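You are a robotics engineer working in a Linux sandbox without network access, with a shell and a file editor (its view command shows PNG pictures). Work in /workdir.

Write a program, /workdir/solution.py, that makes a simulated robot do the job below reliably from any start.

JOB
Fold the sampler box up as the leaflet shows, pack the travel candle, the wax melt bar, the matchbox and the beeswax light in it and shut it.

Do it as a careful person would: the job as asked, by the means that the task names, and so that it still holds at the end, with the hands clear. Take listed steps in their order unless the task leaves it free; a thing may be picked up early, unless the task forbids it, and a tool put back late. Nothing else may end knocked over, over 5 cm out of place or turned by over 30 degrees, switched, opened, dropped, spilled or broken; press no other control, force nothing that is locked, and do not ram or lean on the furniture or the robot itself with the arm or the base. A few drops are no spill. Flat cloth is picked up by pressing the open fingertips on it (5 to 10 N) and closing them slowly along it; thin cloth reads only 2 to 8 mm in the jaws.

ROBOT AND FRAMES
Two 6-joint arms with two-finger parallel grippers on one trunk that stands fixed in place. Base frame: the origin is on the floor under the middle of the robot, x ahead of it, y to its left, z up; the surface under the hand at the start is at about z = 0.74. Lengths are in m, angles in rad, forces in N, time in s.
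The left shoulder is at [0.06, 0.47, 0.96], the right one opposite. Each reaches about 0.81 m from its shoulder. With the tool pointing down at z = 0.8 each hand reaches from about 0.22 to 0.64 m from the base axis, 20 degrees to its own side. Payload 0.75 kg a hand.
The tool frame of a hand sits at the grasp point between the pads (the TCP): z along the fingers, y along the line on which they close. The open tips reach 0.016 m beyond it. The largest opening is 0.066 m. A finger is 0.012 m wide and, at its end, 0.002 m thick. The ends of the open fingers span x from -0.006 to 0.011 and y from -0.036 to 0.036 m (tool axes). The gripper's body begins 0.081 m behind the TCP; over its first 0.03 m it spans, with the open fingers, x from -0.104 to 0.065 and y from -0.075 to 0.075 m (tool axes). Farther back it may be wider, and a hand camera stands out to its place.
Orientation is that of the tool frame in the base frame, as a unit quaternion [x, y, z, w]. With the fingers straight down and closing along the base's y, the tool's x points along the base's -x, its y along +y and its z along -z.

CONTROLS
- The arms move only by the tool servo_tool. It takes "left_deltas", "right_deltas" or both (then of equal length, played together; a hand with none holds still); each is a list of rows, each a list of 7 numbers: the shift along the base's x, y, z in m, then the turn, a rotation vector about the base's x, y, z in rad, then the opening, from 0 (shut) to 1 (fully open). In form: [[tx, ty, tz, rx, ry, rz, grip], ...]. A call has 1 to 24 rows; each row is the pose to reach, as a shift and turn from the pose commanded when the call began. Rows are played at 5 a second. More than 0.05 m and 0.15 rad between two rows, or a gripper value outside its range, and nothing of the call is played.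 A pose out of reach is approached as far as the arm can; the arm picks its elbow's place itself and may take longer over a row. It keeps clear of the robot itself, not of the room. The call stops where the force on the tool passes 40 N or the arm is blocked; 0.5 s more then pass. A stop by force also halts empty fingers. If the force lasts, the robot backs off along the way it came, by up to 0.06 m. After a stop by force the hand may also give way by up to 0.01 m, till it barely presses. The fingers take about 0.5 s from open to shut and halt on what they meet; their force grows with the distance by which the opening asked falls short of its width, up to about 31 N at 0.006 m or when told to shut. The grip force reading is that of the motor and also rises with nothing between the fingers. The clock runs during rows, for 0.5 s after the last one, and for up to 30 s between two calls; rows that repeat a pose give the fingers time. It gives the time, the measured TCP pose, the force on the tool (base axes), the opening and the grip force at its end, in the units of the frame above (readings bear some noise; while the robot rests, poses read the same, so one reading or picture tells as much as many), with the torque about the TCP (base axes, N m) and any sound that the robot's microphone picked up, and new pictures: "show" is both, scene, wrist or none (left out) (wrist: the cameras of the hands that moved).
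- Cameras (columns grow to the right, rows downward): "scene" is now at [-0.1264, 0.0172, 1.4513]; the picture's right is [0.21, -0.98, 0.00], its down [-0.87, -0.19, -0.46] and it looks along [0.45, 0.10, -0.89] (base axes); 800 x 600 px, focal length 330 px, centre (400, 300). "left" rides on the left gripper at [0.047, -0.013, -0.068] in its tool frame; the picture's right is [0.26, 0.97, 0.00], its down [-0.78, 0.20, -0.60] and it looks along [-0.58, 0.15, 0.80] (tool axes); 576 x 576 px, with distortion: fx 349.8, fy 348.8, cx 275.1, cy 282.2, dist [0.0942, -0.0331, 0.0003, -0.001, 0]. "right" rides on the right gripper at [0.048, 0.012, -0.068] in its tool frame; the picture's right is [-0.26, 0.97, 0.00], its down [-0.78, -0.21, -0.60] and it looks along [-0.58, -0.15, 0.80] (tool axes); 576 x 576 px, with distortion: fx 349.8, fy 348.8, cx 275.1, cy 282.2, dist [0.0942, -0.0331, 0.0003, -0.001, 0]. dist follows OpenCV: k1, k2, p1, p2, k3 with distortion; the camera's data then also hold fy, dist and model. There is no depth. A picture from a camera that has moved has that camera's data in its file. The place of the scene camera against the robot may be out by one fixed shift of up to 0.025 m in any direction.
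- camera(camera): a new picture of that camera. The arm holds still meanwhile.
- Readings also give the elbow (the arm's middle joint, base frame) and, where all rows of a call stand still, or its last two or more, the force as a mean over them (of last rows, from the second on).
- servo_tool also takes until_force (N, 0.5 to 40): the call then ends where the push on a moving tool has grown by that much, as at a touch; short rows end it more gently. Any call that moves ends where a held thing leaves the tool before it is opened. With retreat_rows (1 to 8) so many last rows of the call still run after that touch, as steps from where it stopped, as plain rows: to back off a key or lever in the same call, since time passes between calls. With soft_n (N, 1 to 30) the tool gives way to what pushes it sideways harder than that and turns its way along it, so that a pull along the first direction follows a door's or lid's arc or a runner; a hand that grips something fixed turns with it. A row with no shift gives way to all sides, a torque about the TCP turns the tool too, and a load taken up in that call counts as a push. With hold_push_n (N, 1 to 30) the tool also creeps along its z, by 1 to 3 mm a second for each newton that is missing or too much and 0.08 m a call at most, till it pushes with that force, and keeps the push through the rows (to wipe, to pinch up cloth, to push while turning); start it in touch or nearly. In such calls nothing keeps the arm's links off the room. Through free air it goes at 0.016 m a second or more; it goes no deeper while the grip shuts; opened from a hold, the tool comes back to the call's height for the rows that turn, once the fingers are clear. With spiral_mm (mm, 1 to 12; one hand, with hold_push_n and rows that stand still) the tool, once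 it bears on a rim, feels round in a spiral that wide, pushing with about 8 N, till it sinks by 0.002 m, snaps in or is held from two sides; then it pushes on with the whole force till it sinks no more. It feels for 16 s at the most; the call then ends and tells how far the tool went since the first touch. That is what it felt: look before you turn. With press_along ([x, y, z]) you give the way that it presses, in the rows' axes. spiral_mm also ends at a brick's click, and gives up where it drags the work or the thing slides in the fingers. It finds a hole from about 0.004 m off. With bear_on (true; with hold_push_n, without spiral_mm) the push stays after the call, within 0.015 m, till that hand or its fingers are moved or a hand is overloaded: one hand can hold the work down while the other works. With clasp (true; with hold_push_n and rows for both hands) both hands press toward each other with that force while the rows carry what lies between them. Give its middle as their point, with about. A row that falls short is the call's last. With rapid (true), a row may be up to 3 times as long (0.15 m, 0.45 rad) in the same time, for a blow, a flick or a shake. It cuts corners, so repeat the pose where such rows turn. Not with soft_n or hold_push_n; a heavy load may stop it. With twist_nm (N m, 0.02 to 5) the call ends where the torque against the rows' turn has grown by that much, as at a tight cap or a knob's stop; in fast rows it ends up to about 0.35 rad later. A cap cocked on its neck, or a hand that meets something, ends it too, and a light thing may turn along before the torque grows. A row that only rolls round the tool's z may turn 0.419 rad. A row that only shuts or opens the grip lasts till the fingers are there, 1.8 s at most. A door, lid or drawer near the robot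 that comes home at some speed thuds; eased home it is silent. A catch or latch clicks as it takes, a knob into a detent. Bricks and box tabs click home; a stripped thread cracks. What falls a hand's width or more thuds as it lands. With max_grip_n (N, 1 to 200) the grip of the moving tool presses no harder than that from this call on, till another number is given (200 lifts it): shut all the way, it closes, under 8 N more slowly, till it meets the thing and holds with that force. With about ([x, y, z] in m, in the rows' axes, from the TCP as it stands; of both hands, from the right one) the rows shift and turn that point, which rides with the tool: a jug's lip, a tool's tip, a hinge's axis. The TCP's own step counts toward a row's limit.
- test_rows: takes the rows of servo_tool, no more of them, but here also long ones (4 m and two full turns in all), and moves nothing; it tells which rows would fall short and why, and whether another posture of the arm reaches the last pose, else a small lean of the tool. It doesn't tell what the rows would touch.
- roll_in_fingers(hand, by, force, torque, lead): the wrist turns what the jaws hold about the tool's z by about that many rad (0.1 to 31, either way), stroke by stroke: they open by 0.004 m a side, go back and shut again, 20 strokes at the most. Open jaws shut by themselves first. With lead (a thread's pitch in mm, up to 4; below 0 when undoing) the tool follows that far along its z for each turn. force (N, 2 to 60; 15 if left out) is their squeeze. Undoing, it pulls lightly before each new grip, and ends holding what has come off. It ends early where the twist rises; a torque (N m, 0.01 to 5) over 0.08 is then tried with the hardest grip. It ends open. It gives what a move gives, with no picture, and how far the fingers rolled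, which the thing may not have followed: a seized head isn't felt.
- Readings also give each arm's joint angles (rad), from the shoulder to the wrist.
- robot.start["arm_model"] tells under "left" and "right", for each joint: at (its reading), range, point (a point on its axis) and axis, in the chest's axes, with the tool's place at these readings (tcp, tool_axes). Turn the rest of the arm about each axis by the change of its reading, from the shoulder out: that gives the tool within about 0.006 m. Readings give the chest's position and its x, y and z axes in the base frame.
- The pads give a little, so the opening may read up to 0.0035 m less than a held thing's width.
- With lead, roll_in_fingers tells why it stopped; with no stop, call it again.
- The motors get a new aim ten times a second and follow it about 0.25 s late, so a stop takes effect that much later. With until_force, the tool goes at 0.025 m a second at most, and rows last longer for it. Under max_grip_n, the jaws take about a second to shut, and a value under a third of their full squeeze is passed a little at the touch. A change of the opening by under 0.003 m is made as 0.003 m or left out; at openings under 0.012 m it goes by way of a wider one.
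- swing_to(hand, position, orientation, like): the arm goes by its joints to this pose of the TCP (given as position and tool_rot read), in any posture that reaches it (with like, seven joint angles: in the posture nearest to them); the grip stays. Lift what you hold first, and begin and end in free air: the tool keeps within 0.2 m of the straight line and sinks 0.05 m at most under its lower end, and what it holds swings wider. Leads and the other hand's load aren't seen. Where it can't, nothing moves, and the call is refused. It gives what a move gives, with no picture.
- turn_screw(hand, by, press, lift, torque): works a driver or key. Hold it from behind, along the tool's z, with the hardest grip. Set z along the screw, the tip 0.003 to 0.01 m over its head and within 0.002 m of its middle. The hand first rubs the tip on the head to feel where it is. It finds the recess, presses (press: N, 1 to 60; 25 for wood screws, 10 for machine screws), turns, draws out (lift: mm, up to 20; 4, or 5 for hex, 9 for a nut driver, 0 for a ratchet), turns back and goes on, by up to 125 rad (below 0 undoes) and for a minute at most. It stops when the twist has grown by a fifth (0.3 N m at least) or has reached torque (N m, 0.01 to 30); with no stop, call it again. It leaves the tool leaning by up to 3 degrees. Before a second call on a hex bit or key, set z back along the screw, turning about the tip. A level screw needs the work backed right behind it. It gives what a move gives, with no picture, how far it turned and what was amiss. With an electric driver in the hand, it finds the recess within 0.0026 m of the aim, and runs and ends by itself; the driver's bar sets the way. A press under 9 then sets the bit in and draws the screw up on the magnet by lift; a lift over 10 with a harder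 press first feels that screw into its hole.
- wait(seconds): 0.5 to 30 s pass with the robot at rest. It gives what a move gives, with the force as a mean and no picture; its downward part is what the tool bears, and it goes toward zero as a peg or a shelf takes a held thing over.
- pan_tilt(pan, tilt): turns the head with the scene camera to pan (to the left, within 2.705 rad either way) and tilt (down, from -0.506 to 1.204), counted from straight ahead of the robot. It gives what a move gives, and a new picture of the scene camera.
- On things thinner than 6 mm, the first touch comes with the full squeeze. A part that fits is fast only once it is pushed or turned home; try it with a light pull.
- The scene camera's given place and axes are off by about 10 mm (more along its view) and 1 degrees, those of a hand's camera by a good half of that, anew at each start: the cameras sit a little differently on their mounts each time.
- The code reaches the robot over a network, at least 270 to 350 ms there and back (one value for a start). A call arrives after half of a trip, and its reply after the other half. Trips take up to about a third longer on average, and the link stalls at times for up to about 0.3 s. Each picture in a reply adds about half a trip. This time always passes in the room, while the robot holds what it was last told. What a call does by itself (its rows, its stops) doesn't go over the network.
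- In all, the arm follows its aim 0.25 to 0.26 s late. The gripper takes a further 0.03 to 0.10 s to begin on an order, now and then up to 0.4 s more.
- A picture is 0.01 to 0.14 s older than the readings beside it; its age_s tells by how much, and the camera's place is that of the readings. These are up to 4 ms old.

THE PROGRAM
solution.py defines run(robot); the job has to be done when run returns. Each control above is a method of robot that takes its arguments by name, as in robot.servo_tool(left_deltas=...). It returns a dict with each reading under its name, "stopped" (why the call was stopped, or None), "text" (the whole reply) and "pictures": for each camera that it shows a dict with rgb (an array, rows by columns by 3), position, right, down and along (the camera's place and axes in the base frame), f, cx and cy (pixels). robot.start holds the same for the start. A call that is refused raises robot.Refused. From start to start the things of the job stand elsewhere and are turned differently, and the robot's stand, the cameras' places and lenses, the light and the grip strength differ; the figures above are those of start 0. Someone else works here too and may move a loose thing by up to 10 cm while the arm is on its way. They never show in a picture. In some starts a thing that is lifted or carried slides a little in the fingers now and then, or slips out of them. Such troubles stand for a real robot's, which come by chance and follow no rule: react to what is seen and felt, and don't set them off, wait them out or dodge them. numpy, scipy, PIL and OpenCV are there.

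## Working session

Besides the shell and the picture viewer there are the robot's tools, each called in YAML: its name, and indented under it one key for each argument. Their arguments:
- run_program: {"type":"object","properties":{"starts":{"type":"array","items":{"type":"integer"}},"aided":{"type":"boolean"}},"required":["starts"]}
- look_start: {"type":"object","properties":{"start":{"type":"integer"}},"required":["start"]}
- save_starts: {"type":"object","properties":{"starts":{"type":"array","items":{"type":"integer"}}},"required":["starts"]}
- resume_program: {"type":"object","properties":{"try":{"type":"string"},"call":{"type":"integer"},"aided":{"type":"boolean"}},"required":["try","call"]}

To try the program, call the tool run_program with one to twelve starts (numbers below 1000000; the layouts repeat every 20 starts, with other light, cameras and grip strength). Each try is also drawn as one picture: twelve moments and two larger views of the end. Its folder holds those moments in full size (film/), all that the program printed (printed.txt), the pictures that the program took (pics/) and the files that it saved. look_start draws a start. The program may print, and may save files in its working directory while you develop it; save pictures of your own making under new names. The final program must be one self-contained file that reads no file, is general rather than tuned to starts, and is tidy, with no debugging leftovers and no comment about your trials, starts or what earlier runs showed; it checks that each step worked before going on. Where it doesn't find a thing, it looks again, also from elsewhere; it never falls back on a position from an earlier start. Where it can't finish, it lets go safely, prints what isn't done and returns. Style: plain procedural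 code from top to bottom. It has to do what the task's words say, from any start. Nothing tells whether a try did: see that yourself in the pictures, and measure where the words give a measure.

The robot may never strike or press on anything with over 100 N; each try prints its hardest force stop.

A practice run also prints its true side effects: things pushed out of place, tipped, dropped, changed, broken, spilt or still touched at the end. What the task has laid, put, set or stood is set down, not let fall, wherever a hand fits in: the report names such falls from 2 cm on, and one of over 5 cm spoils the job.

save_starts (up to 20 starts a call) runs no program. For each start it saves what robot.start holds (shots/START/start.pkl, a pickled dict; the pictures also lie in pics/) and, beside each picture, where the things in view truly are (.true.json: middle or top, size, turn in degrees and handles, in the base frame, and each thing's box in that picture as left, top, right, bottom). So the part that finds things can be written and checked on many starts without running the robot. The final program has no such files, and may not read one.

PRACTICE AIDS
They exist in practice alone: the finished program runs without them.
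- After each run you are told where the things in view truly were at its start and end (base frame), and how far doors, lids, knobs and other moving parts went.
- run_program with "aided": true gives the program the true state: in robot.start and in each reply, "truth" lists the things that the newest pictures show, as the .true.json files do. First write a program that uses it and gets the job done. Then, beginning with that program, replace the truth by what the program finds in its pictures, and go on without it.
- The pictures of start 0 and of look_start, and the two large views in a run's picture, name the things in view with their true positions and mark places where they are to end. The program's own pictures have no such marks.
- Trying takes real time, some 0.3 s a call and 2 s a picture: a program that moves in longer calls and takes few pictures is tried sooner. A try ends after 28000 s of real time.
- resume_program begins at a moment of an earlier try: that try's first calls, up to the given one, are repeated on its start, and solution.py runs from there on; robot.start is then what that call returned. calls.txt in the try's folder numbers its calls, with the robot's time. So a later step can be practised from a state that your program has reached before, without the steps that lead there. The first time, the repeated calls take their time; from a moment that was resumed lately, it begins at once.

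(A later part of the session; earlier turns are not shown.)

View /workdir/pics/m0.png

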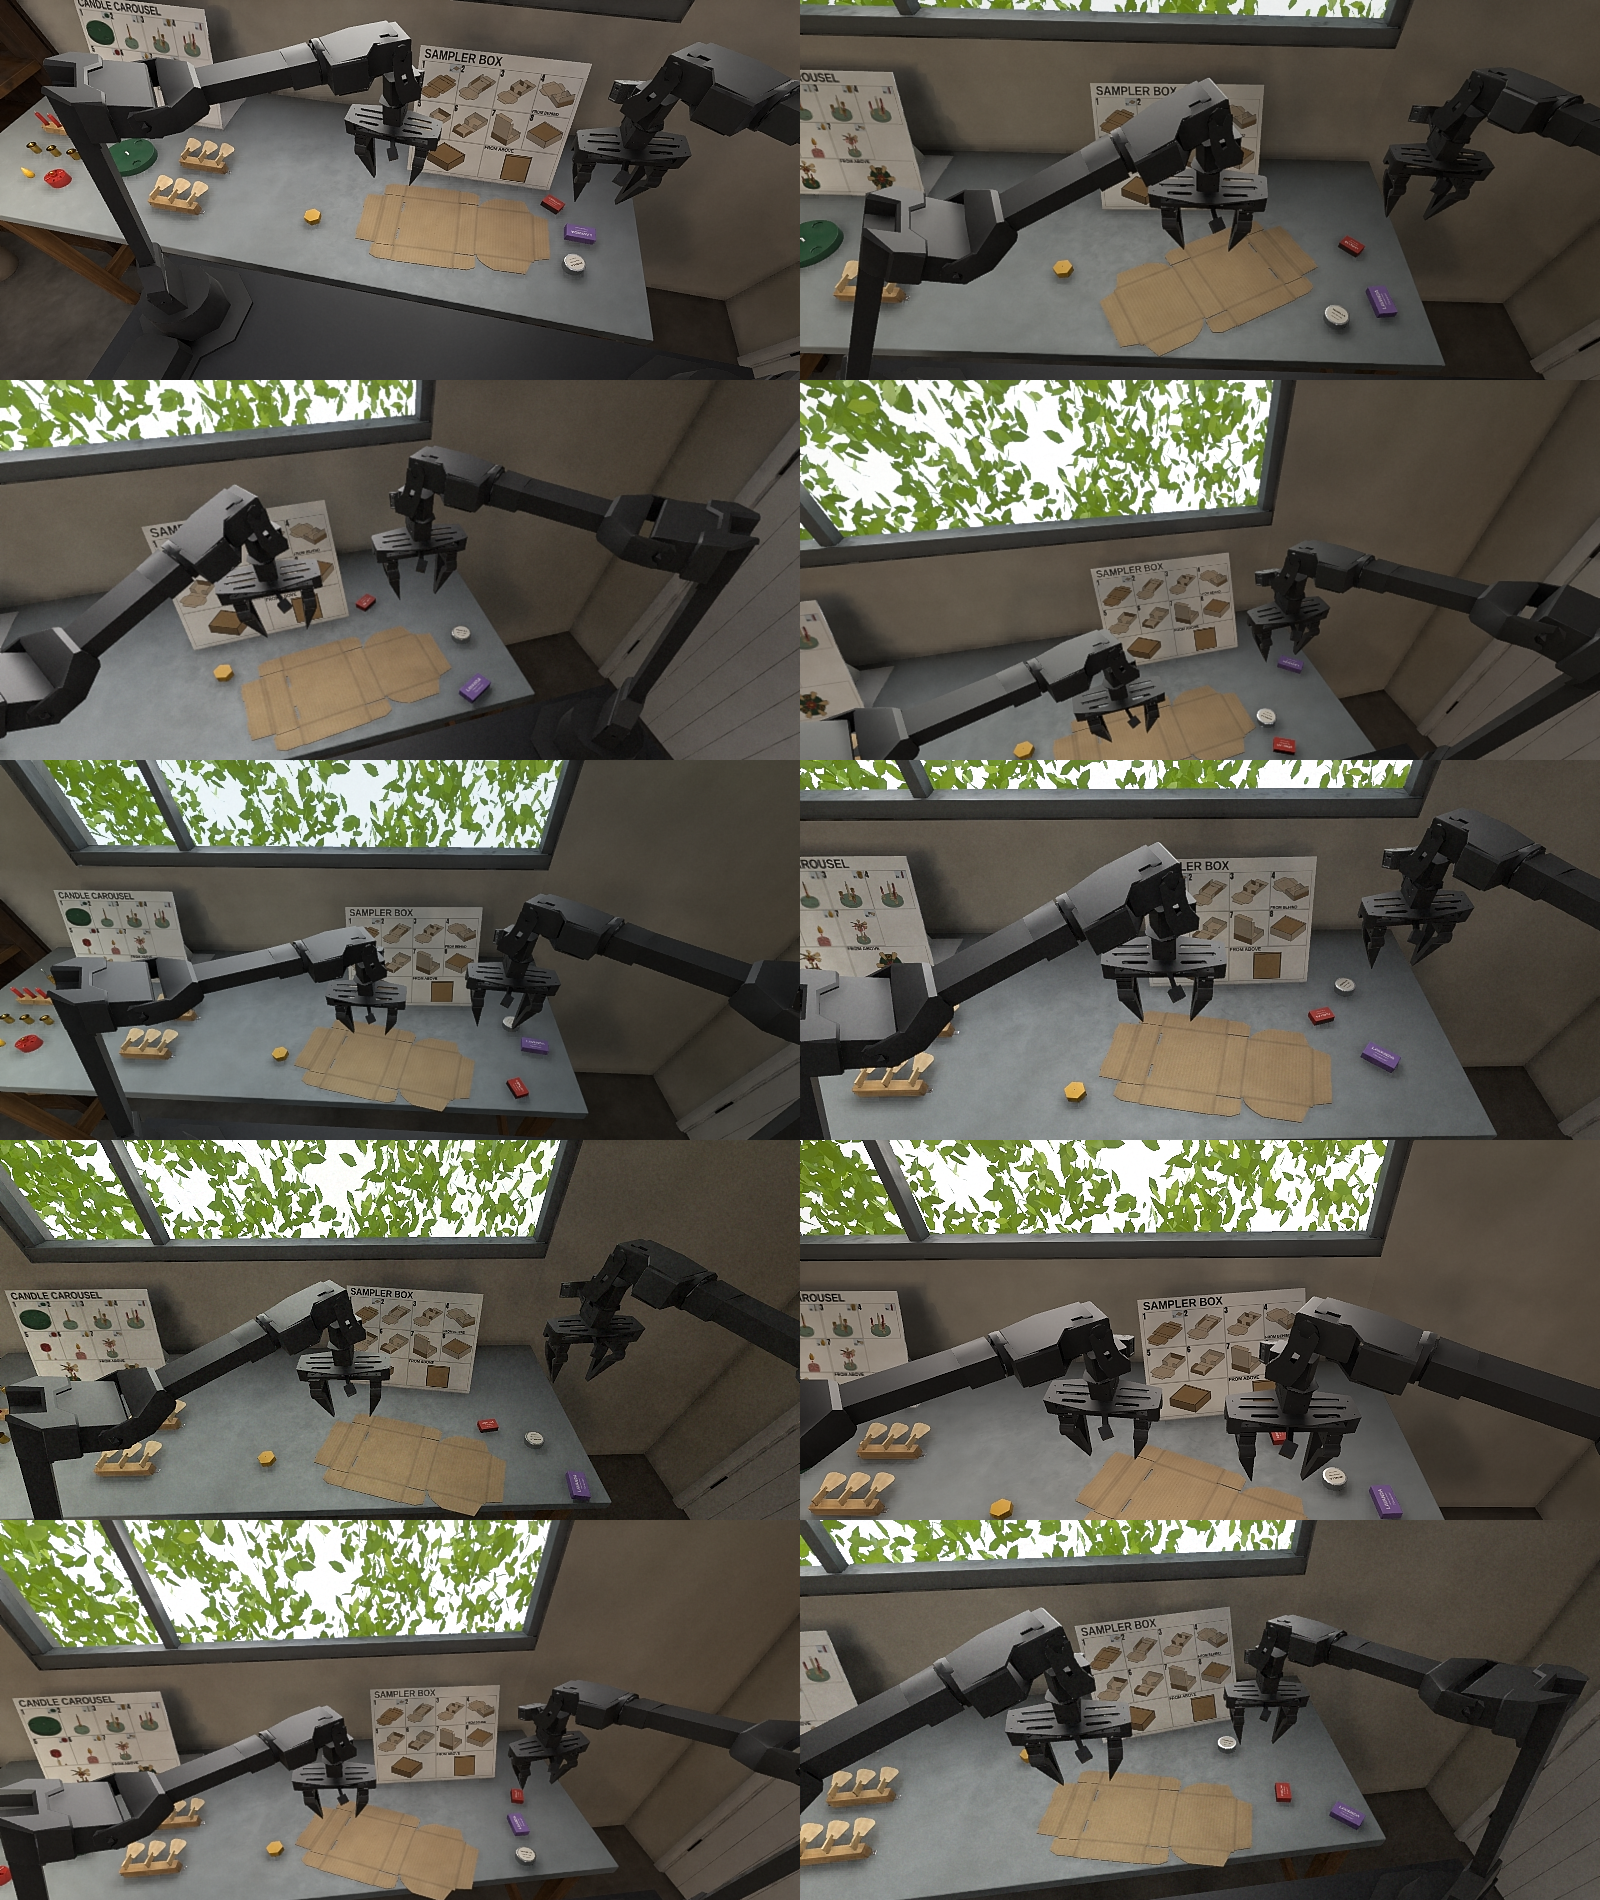

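```bash
cd /workdir; cat > solution.py <<'EOF'
import numpy as np, os, sys
from scipy.spatial.transform import Rotation as Rot

def move(robot, st, cmd, hand, p, R, grip, show=None):
    p0,R0=cmd[hand]
    p=np.array(p,float)
    while True:
        p0,R0=cmd[hand]
        d=p-p0; rv=(R*R0.inv()).as_rotvec()
        n=int(max(np.linalg.norm(d)/0.04,np.linalg.norm(rv)/0.13,0)+1)
        m=min(n,24)
        rows=[[*(d*k/n),*(rv*k/n),grip] for k in range(1,m+1)]
        kw={hand+'_deltas':[[float(x) for x in r] for r in rows]}
        if show and m==n: kw['show']=show
        r=robot.servo_tool(**kw)
        cmd[hand]=(p0+d*m/n,Rot.from_rotvec(rv*m/n)*R0)
        if m==n: break
    print(hand,p,r[hand+'_position'],r[hand+'_tool_rot'],r['stopped'])
    return r

def run(robot):
    print(os.getcwd(), os.listdir('.'), sys.version, [a for a in dir(robot) if not a.startswith('_')])
    s=robot.start
    cmd={h:(np.array(s[h+'_position']),Rot.from_quat(s[h+'_tool_rot'])) for h in ['left','right']}
    D=Rot.from_quat([0,1,0,0])
    r=move(robot,s,cmd,'left',[0.30,0.35,1.05],D,1)
    print(r['text'])
    r=move(robot,s,cmd,'right',[0.30,-0.40,1.05],D,1)
    robot.pan_tilt(pan=0.0,tilt=0.8)
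    r=move(robot,s,cmd,'right',[0.48,-0.05,1.0],Rot.from_euler('y',-0.6)*D,1,'wrist')
    r=move(robot,s,cmd,'right',[0.55,-0.12,0.96],Rot.from_euler('y',-0.6)*D,1,'wrist')
    r=move(robot,s,cmd,'right',[0.55,0.03,0.96],Rot.from_euler('y',-0.6)*D,1,'wrist')
    r=move(robot,s,cmd,'right',[0.43,0.03,1.0],Rot.from_euler('y',0.4)*D,1,'wrist')
    r=move(robot,s,cmd,'right',[0.43,-0.15,1.0],Rot.from_euler('y',0.4)*D,1,'wrist')
    r=move(robot,s,cmd,'right',[0.43,-0.25,0.85],D,1,'both')
    r=move(robot,s,cmd,'right',[0.43,-0.25,0.85],D,0,'both')
    print(r['text'])
    print(r.get('truth'))
EOF
```

```text
(no output)
```

run_program:
  starts: [0]
  aided: true

```text
start 0: the program ran to its end; ended at 20 s after 10 calls; force stops 0; side effects: none; picture: runs/002_start0/film.png
truly, at the start (base frame, m): sampler box middle [0.471, 0.061, 0.741], turned -177.0 degrees; travel candle middle [0.411, -0.321, 0.75], turned 121.0 degrees; sampler box inside top [0.471, 0.06, 0.743], turned -177.0 degrees; wax melt bar middle [0.516, -0.34, 0.749], turned 89.0 degrees; matchbox middle [0.609, -0.269, 0.748], turned -123.0 degrees; beeswax light middle [0.419, 0.372, 0.749], turned -26.0 degrees; sampler box right front ear middle [0.354, 0.163, 0.741], turned to -0.0 degrees (shut 90.0, open 0.0); sampler box right side middle [0.36, 0.055, 0.741], turned to 0.0 degrees (shut 90.0, open 0.0); sampler box right lid wing middle [0.382, -0.154, 0.741], turned to 0.0 degrees (shut 90.0, open 0.0); sampler box front wall middle [0.465, 0.168, 0.741], turned to -0.0 degrees (shut 90.0, open 0.0); sampler box wall top middle [0.463, 0.195, 0.741], turned to -0.0 degrees (shut 90.0, open 0.0); sampler box lid flap middle [0.487, -0.242, 0.741], turned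 to 0.0 degrees (shut 90.0, open 0.0); sampler box inner wall middle [0.461, 0.223, 0.741], turned to 0.0 degrees (shut 90.0, open 0.0); sampler box right back ear middle [0.366, -0.05, 0.741], turned to 0.0 degrees (shut 90.0, open 0.0); sampler box lid middle [0.482, -0.146, 0.741], turned to 0.0 degrees (shut 90.0, open 0.0); sampler box back wall middle [0.476, -0.045, 0.741], turned to -0.0 degrees (shut 90.0, open 0.0)
truly, at the end (base frame, m): sampler box middle [0.471, 0.061, 0.741], turned -177.0 degrees; travel candle middle [0.411, -0.321, 0.75], turned 121.0 degrees; sampler box inside top [0.471, 0.06, 0.743], turned -177.0 degrees; wax melt bar middle [0.516, -0.34, 0.749], turned 89.0 degrees; matchbox middle [0.609, -0.269, 0.748], turned -123.0 degrees; beeswax light middle [0.419, 0.372, 0.749], turned -26.0 degrees; sampler box lid flap middle [0.487, -0.242, 0.741], turned to 0.0 degrees (shut 90.0, open 0.0); sampler box left lid wing middle [0.583, -0.143, 0.741], turned to 0.0 degrees (shut 90.0, open 0.0); sampler box lid middle [0.482, -0.146, 0.741], turned to 0.0 degrees (shut 90.0, open 0.0); sampler box right lid wing middle [0.382, -0.154, 0.741], turned to 0.0 degrees (shut 90.0, open 0.0); sampler box back wall middle [0.476, -0.045, 0.741], turned to -0.0 degrees (shut 90.0, open 0.0); sampler box left back ear middle [0.587, -0.038, 0.741], turned to 0.0 degrees (shut 90.0, open 0.0); sampler box right back ear middle [0.366, -0.05, 0.741], turned to 0.0 degrees (shut 90.0, open 0.0); box leaflet middle [0.761, -0.05, 0.873], turned -89.0 degrees; sampler box left side middle [0.581, 0.068, 0.741], turned to 0.0 degrees (shut 90.0, open 0.0); sampler box right front ear middle [0.354, 0.163, 0.741], turned to -0.0 degrees (shut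 90.0, open 0.0)
truly, parts that move: sampler box right front ear turns from 90 (shut) to 0 (open) degrees: -0 at the start, -0 to -0 on the way, -0 at the end; sampler box right side turns from 90 (shut) to 0 (open) degrees: 0 at the start, 0 to 0 on the way, 0 at the end; sampler box right lid wing turns from 90 (shut) to 0 (open) degrees: 0 at the start, 0 to 0 on the way, 0 at the end; sampler box front wall turns from 90 (shut) to 0 (open) degrees: -0 at the start, -0 to -0 on the way, -0 at the end; sampler box wall top turns from 90 (shut) to 0 (open) degrees: -0 at the start, -0 to -0 on the way, -0 at the end; sampler box lid flap turns from 90 (shut) to 0 (open) degrees: 0 at the start, 0 to 0 on the way, 0 at the end; sampler box inner wall turns from 90 (shut) to 0 (open) degrees: 0 at the start, 0 to 0 on the way, 0 at the end; sampler box right back ear turns from 90 (shut) to 0 (open) degrees: 0 at the start, 0 to 0 on the way, 0 at the end
.146, 0.126], 'yaw': -177.0}, {'name': 'wax melt bar', 'centre': [0.516, -0.34, 0.749], 'size': [0.075, 0.042, 0.019], 'yaw': 89.0, 'tilt': 0, 'foot_top_z': [0.74, 0.759]}, {'name': 'matchbox', 'centre': [0.609, -0.269, 0.748], 'size': [0.053, 0.036, 0.017], 'yaw': -123.0, 'tilt': 0, 'foot_top_z': [0.74, 0.757]}, {'name': 'beeswax light', 'centre': [0.419, 0.372, 0.749], 'size': [0.04, 0.046, 0.018], 'yaw': -26.0, 'tilt': 0, 'foot_top_z': [0.74, 0.758]}, {'name': 'sampler box lid flap', 'centre': [0.487, -0.242, 0.741], 'handles': [[0.488, -0.255, 0.741]], 'moves': 'turns', 'axis': [-1.0, -0.06, 0.0], 'pivot': [0.486, -0.222, 0.741], 'now': 0.0, 'shut_open': [90.0, 0.0]}, {'name': 'sampler box left lid wing', 'centre': [0.583, -0.143, 0.741], 'handles': [[0.598, -0.153, 0.741]], 'moves': 'turns', 'axis': [0.06, -1.0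, 0.0], 'pivot': [0.564, -0.141, 0.741], 'now': 0.0, 'shut_open': [90.0, 0.0]}, {'name': 'sampler box lid', 'centre': [0.482, -0.146, 0.741], 'moves': 'turns', 'axis': [-1.0, -0.06, 0.0], 'pivot': [0.478, -0.069, 0.741], 'now': 0.0, 'shut_open': [90.0, 0.0]}, {'name': 'sampler box right lid wing', 'centre': [0.382, -0.154, 0.741], 'handles': [[0.368, -0.166, 0.741]], 'moves': 'turns', 'axis': [-0.06, 1.0, 0.0], 'pivot': [0.4, -0.15, 0.741], 'now': 0.0, 'shut_open': [90.0, 0.0]}, {'name': 'sampler box back wall', 'centre': [0.476, -0.045, 0.741], 'moves': 'turns', 'axis': [-1.0, -0.06, 0.0], 'pivot': [0.475, -0.02, 0.741], 'now': -0.0, 'shut_open': [90.0, 0.0]}, {'name': 'sampler box left back ear', 'centre': [0.587, -0.038, 0.741], 'handles': [[0.579, -0.059, 0.741]], 'moves': 'turns', 'axis': [-1.0, -0.06, 0.0], 'pivot': [0.586, -0.01, 0.741], 'now': 0.0, 'shut_open': [90.0, 0.0]}, {'name': 'sampler box right back ear', 'centre': [0.366, -0.05, 0.741], 'handles': [[0.371, -0.071, 0.741]], 'moves': 'turns', 'axis': [-1.0, -0.06, 0.0], 'pivot': [0.363, -0.023, 0.741], 'now': 0.0, 'shut_open': [90.0, 0.0]}, {'name': 'box leaflet', 'centre': [0.761, -0.05, 0.873], 'size': [0.42, 0.193, 0.265], 'yaw': -89.0, 'tilt': 0, 'foot_top_z': [0.74, 1.005]}, {'name': 'sampler box left side', 'centre': [0.581, 0.068, 0.741], 'moves': 'turns', 'axis': [0.06, -1.0, 0.0], 'pivot': [0.557, 0.066, 0.741], 'now': 0.0, 'shut_open': [90.0, 0.0]}, {'name': 'sampler box right front ear', 'centre': [0.354, 0.163, 0.741], 'handles': [[0.357, 0.185, 0.741]], 'moves': 'turns', 'axis': [1.0, 0.06, 0.0], 'pivot': [0.355, 0.133, 0.741], 'now': -0.0, 'shut_open': [90.0, 0.0]}]
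```

```bash
cd /workdir; ls -R runs; cat runs/002_start0/calls.txt; head -c 3000 runs/002_start0/printed.txt
```

```text
runs:
002_start0

runs/002_start0:
calls.txt
film
film.png
pics
printed.txt
solution.py

runs/002_start0/film:
00_0s.png
01_0s.png
02_5s.png
03_5s.png
04_12s.png
05_12s.png
06_18s.png
07_18s.png
08_20s.png
09_20s.png
10_20s.png
11_20s.png

runs/002_start0/pics:
000_left.json
000_left.png
000_right.json
000_right.png
000_scene.json
000_scene.png
003_scene.json
003_scene.png
004_right.json
004_right.png
005_right.json
005_right.png
006_right.json
006_right.png
008_right.json
008_right.png
009_right.json
009_right.png
010_right.json
010_right.png
010_scene.json
010_scene.png
011_right.json
011_right.png
011_scene.json
011_scene.png
1 2.0 s servo_tool
2 3.9 s servo_tool
3 5.4 s pan_tilt
4 8.6 s servo_tool
5 10.2 s servo_tool
6 12.1 s servo_tool
7 13.3 s servo_tool
8 15.6 s servo_tool
9 17.9 s servo_tool
10 19.7 s servo_tool
/workdir/runs/002_start0 ['.link', 'solution.py', 'printed.txt', 'pics'] 3.13.15 (main, Aug  5 2026, 12:25:43) [GCC 15.3.0] ['Refused', 'start']
left [0.3  0.35 1.05] [0.3018, 0.3476, 1.0509] [-0.001, 1.0, -0.002, -0.004] None
time: 2.0
left_position: [0.3018, 0.3476, 1.0509]
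left_tool_rot: [-0.001, 1.0, -0.002, -0.004]
left_contact_force: [5.2, -3.1, 1.9]
left_moment: [0.04, -0.08, 0.04]
left_width: 0.0659
left_finger_force: 0.0
left_joint angles: [0.463, -0.284, 0.0, 1.902, 0.007, 1.532, 0.463]
left_elbow: [0.0361, 0.4821, 1.2649]
right_position: [0.3446, -0.2367, 1.0321]
right_tool_rot: [0.001, 1.0, -0.002, -0.003]
right_contact_force: [-0.6, 1.1, 0.1]
right_moment: [-0.06, 0.08, 0.04]
right_width: 0.0659
right_finger_force: 0.0
right_joint angles: [0.686, 0.038, 0.0, 1.618, 0.002, 1.494, 0.686]
right_elbow: [0.1149, -0.425, 1.2573]
left joints allow a turn about the tool's z of: [3.491, -2.443]
chest position: [0.0002, -0.0, 0.9599]
chest axes: [[1.0, 0.0, 0.0], [0.0, 1.0, 0.0], [0.0, 0.0, 1.0]]
head pan, tilt: [0.211, 1.089]
right [ 0.3  -0.4   1.05] [0.3038, -0.396, 1.0508] [0.0, 1.0, 0.003, -0.002] None
right [ 0.48 -0.05  1.  ] [0.4807, -0.0532, 0.9945] [-0.006, 0.956, -0.001, 0.292] None
right [ 0.55 -0.12  0.96] [0.5492, -0.1169, 0.9574] [-0.003, 0.955, -0.001, 0.296] None
right [0.55 0.03 0.96] [0.552, -0.0264, 0.9548] [-0.003, 0.956, -0.002, 0.295] None
right [0.43 0.03 1.  ] [0.55, -0.026, 0.9537] [-0.003, 0.958, -0.001, 0.288] None
right [ 0.43 -0.15  1.  ] [0.5487, -0.2044, 0.9424] [-0.004, 0.961, -0.007, 0.275] None
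right [ 0.43 -0.25  0.85] [0.5495, -0.3025, 0.8159] [-0.005, 0.88, 0.007, 0.474] None
right [ 0.43 -0.25  0.85] [0.5492, -0.3031, 0.8148] [-0.008, 0.88, 0.007, 0.476] None
time: 19.7
left_position: [0.2995, 0.3497, 1.0502]
left_tool_rot: [-0.002, 1.0, -0.002, -0.005]
left_contact_force: [1.8, -1.3, 0.4]
left_mean force: [2.37, -1.57, 0.3]
left_moment: [-0.01, 0.0, 0.02]
left_width: 0.0659
left_finger_force: 0.1
left_joint angles: [0.459, -0.293, 0.0, 1.913, 0.009, 1.531, 0.463]
left_elbow: [0.033, 0.483, 1.264]
right_position: [0.5492, -0.3031, 0.8148]
right_tool_rot: [-0.008, 0.88, 0.007, 0.476]
right_contact_force: [1.4, 1.2, 2.6]
right_mean force: [1.11, 0.77, 2.39]
right_moment: [0.04, 0.11, -0.02]
right_width: 0.0
right_finger_force: 21.3
right_joint angles: [0.469, 0.557, 0.0, 2.054, -2.374, 0.546, 2.712]
right_elbow: [0.2471, -0.375, 1.1829]
right joints allow a turn about the tool's z of: [0.349, -5.76]
chest position: [0.0002, -0.0, 0.9599]
chest axes: [[1.0, 0.0, 0.0], [0.0, 1.0, 0.0], [0.0, 0.0, 1.0]]
head pan, tilt: [0.002, 0.801]
[{'name': 'sampler box', 'centre': [0.471, 0.061, 0.741], 'size': [0.173, 0.163, 0.003], 'yaw': -177.0, 'tilt': 0, 'foot_top_z': [0.74, 0.743]}, {'name': 'travel candle', 'centre': [0.411, -0.321, 0.75], 'size': [0.054, 0.054, 0.021], 'yaw': 121.0, 'tilt': 0, 'foot_top_z': [0.74, 0.761]}, {'name': 'sampler box inside', 'top': [0.471, 0.06, 0.743], 'size': [0.146, 0.126], 'yaw': -1
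```

View /workdir/runs/002_start0/film.png

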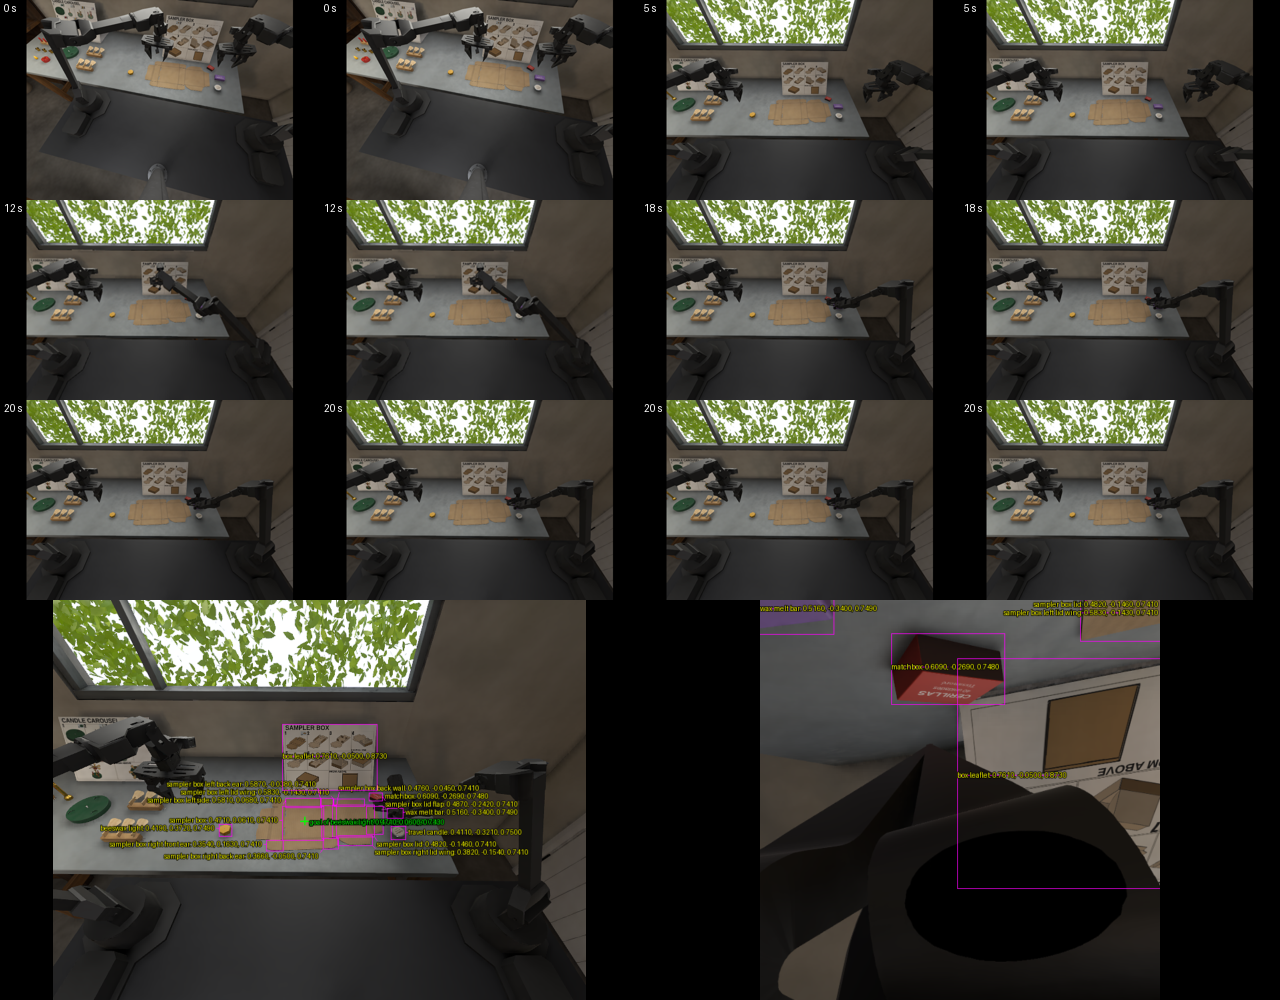

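```bash
cd /workdir; python3 -c "
import cv2,numpy as np
ims=[cv2.rotate(cv2.imread(f'runs/002_start0/pics/{n:03d}_right.png'),cv2.ROTATE_180) for n in [4,5,6,9]]
m=np.vstack([np.hstack(ims[:2]),np.hstack(ims[2:])])
cv2.imwrite('pics/m.png',cv2.resize(m,None,fx=1.6,fy=1.6,interpolation=cv2.INTER_CUBIC))
"
```

```text
(no output)
```

View /workdir/pics/m.png

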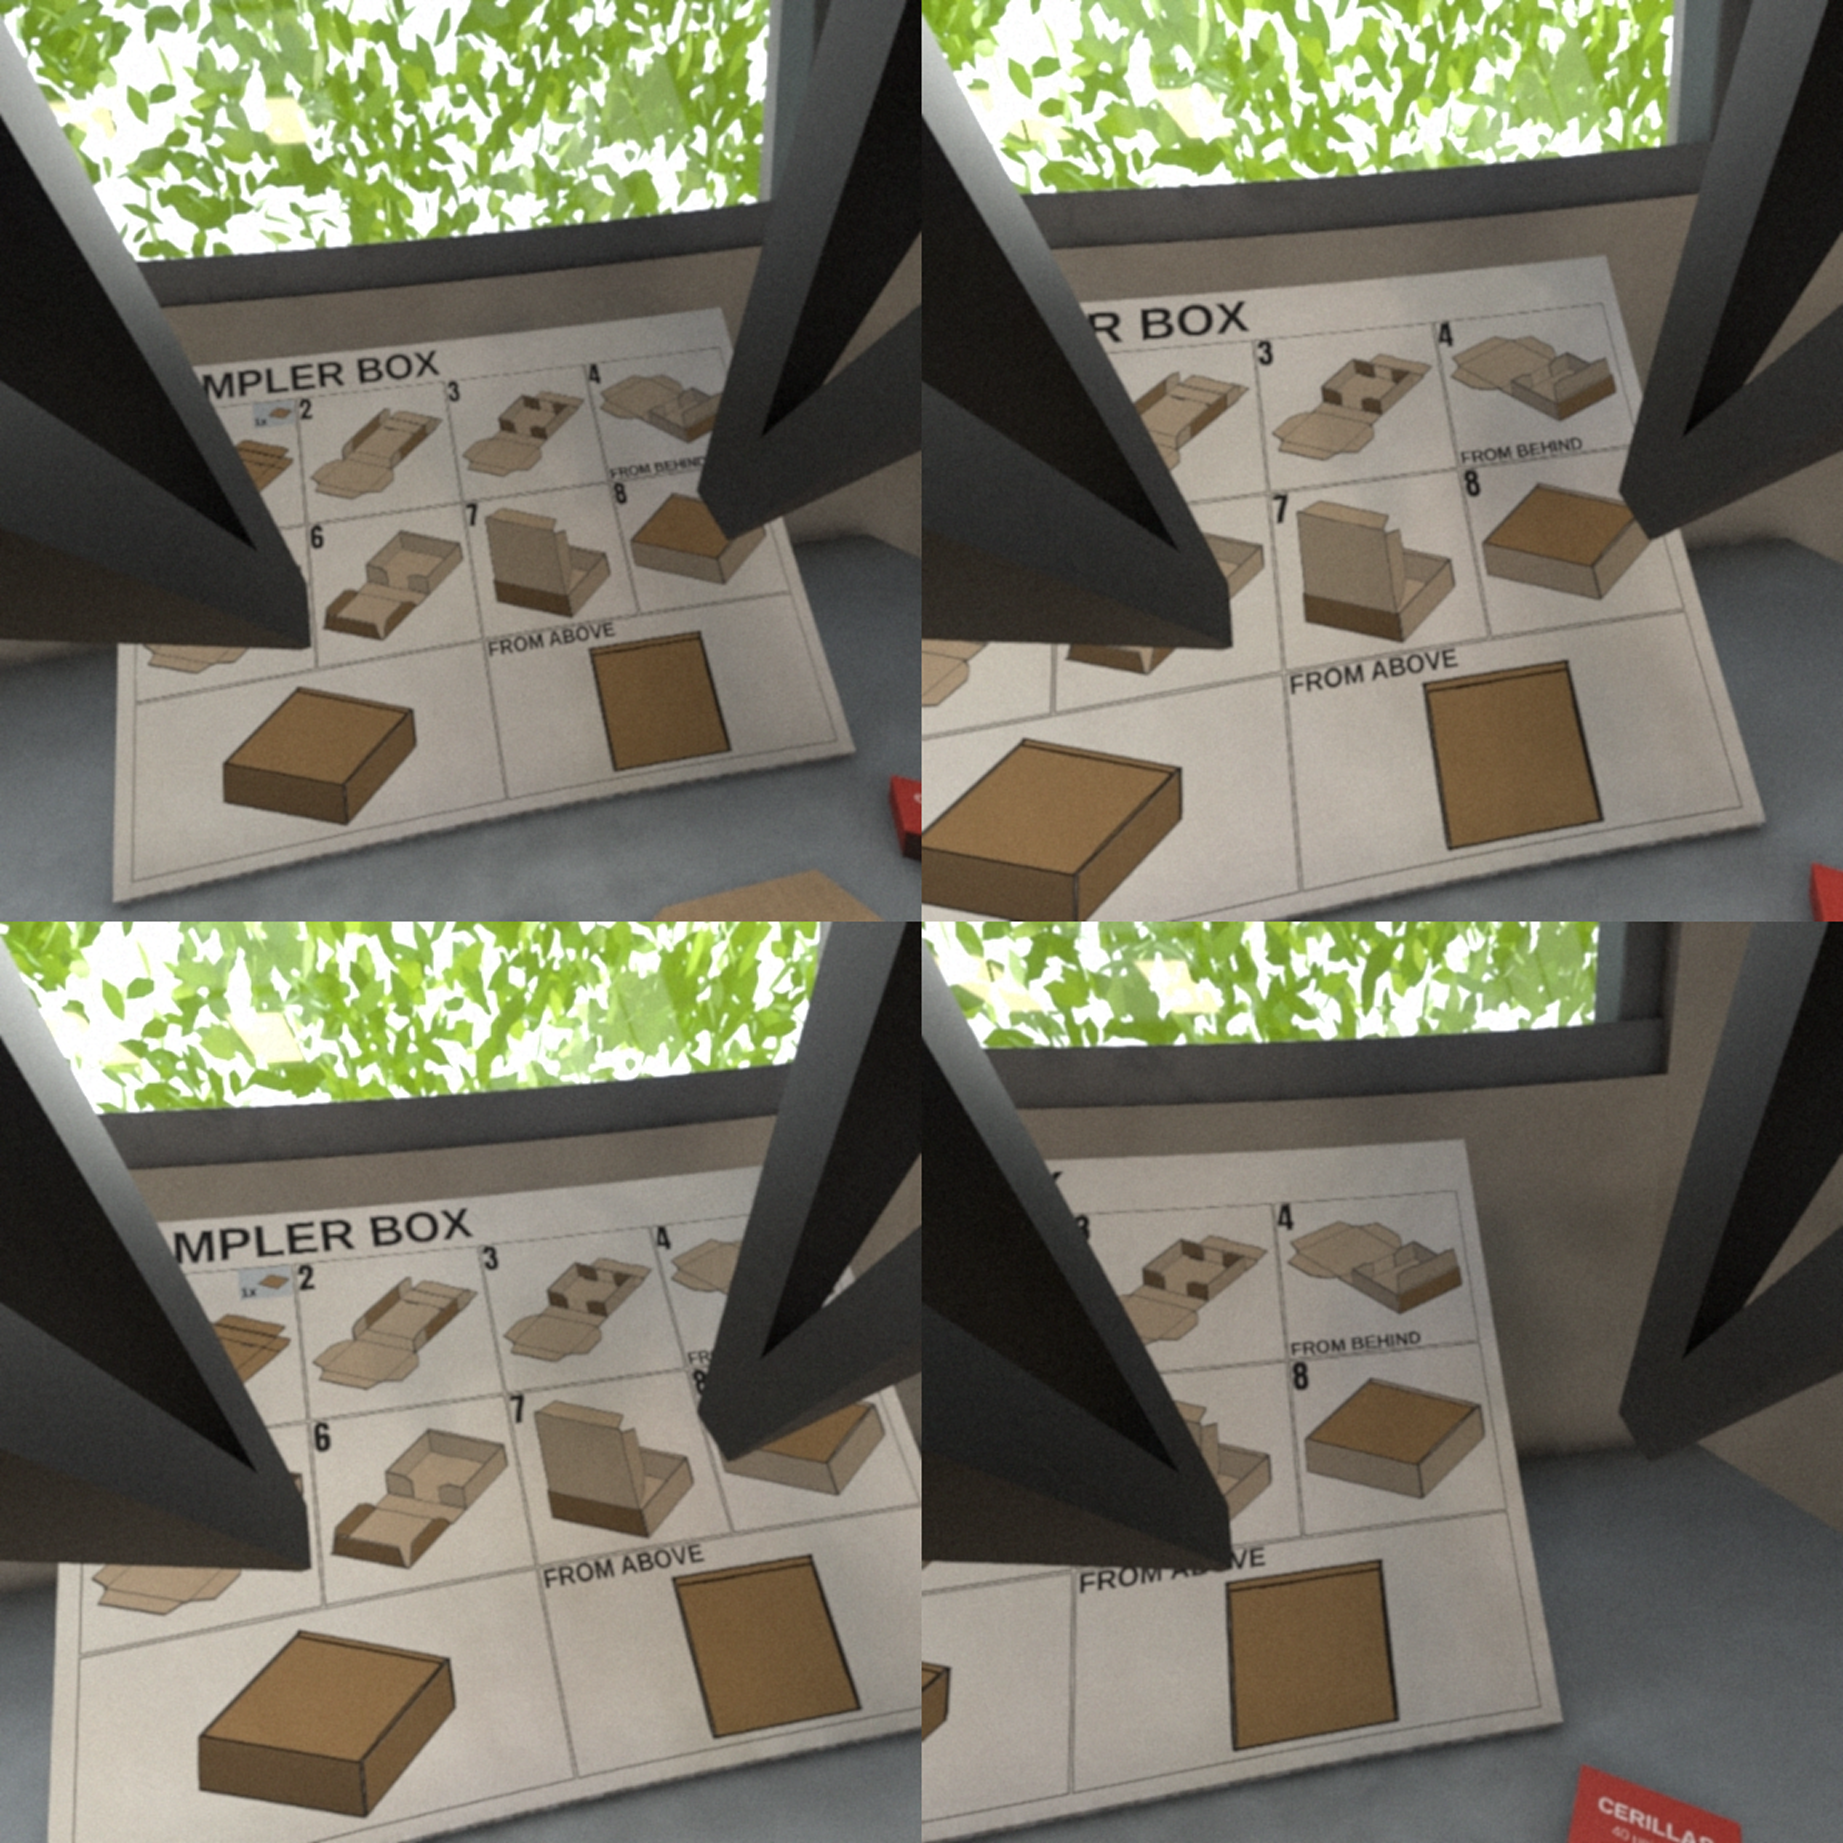

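```bash
mkdir -p /workdir/dev; cd /workdir/dev; cat > common.py <<'EOF'
import json,pickle,numpy as np,cv2
from scipy.spatial.transform import Rotation as Rot
np.set_printoptions(precision=4,suppress=True,linewidth=160)
def load(i):
    T={}
    for c in ['scene','left','right']:
        d=json.load(open(f'/workdir/shots/{i}/pics/000_{c}.true.json'))
        for x in d['things']: T[x['name']]=x
    return pickle.load(open(f'/workdir/shots/{i}/start.pkl','rb')),T
def loadpic(path):
    d=json.load(open(path+'.json'))
    for k in ['position','right','down','along','dist']:
        if k in d: d[k]=np.array(d[k],float)
    d['rgb']=cv2.imread(path+'.png')[:,:,::-1].copy()
    return d
def project(pic,P):
    P=np.asarray(P,float)-pic['position']
    z=P@pic['along']; x=P@pic['right']/z; y=P@pic['down']/z
    if 'dist' in pic:
        k1,k2,p1,p2,k3=pic['dist']; r2=np.minimum(x*x+y*y,1.8)
        g=1+k1*r2+k2*r2**2+k3*r2**3
        x,y=x*g+2*p1*x*y+p2*(r2+2*x*x), y*g+p1*(r2+2*y*y)+2*p2*x*y
    return np.stack([pic['f']*x+pic['cx'],pic.get('fy',pic['f'])*y+pic['cy']],-1)
def ortho(pic,x0,x1,y0,y1,res,z=0.743):
    xs=np.arange(x1,x0,-res); ys=np.arange(y1,y0,-res)
    X,Y=np.meshgrid(xs,ys,indexing='ij')
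    uv=project(pic,np.stack([X,Y,X*0+z],-1)).astype(np.float32)
    return cv2.remap(pic['rgb'],uv[...,0],uv[...,1],cv2.INTER_CUBIC)
EOF
python3 -c "
from common import *
ims=[]
for i in range(20):
    s,T=load(i)
    o=ortho(s['pictures']['scene'],0.1,0.9,-0.7,0.7,0.003)[:,:,::-1].copy()
    cv2.putText(o,str(i),(5,20),0,0.7,(0,255,255),2)
    for x in [0.2,0.3]: cv2.line(o,(0,int((0.9-x)/0.003)),(466,int((0.9-x)/0.003)),(0,255,0),1)
    for h,y in [('l',0.47),('r',-0.47)]:
        cv2.circle(o,(int((0.7-y)/0.003),int((0.9-0.06)/0.003)),200,(255,0,0),1)
    ims.append(o)
    print(i,T.get('box leaflet',{}).get('centre'),T.get('box leaflet',{}).get('yaw'), [k for k in T if not k.startswith('sampler')][4:], s['pictures']['scene']['position'], s['pictures']['left']['f'],s['pictures']['left']['dist'])
cv2.imwrite('../pics/m.png',np.vstack([np.hstack(ims[r*4:r*4+4]) for r in range(5)]))
"
```

```text
0 None None [] [-0.1264  0.0172  1.4513] 349.8 [ 0.0942 -0.0331  0.0003 -0.001   0.    ]
1 None None [] [-0.1116  0.0013  1.4631] 349.8 [ 0.0942 -0.0331  0.0003 -0.001   0.    ]
2 None None [] [-0.1146 -0.0264  1.4639] 349.8 [ 0.0942 -0.0331  0.0003 -0.001   0.    ]
3 None None [] [-0.1033 -0.0258  1.4767] 349.8 [ 0.0942 -0.0331  0.0003 -0.001   0.    ]
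4 None None [] [-0.108   0.006   1.4671] 349.8 [ 0.0942 -0.0331  0.0003 -0.001   0.    ]
5 None None [] [-0.1076 -0.0017  1.4675] 349.8 [ 0.0942 -0.0331  0.0003 -0.001   0.    ]
6 None None [] [-0.1037 -0.0036  1.4721] 349.8 [ 0.0942 -0.0331  0.0003 -0.001   0.    ]
7 None None [] [-0.0958  0.0046  1.4831] 349.8 [ 0.0942 -0.0331  0.0003 -0.001   0.    ]
8 None None [] [-0.1015 -0.0147  1.4761] 349.8 [ 0.0942 -0.0331  0.0003 -0.001   0.    ]
9 None None [] [-0.1097 -0.0128  1.466 ] 349.8 [ 0.0942 -0.0331  0.0003 -0.001   0.    ]
10 None None [] [-0.1091  0.0071  1.4661] 349.8 [ 0.0942 -0.0331  0.0003 -0.001   0.    ]
11 None None [] [-0.1071  0.0083  1.4684] 349.8 [ 0.0942 -0.0331  0.0003 -0.001   0.    ]
12 None None [] [-0.0943  0.0085  1.4859] 349.8 [ 0.0942 -0.0331  0.0003 -0.001   0.    ]
13 None None [] [-0.0975  0.0148  1.482 ] 349.8 [ 0.0942 -0.0331  0.0003 -0.001   0.    ]
14 None None [] [-0.0995  0.0065  1.4779] 349.8 [ 0.0942 -0.0331  0.0003 -0.001   0.    ]
15 None None [] [-0.1018 -0.0115  1.4752] 349.8 [ 0.0942 -0.0331  0.0003 -0.001   0.    ]
16 None None [] [-0.1022 -0.0048  1.4742] 349.8 [ 0.0942 -0.0331  0.0003 -0.001   0.    ]
17 None None [] [-0.1159 -0.0094  1.4593] 349.8 [ 0.0942 -0.0331  0.0003 -0.001   0.    ]
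18 None None [] [-0.11   -0.0259  1.4686] 349.8 [ 0.0942 -0.0331  0.0003 -0.001   0.    ]
19 None None [] [-0.1221  0.0025  1.4534] 349.8 [ 0.0942 -0.0331  0.0003 -0.001   0.    ]
```

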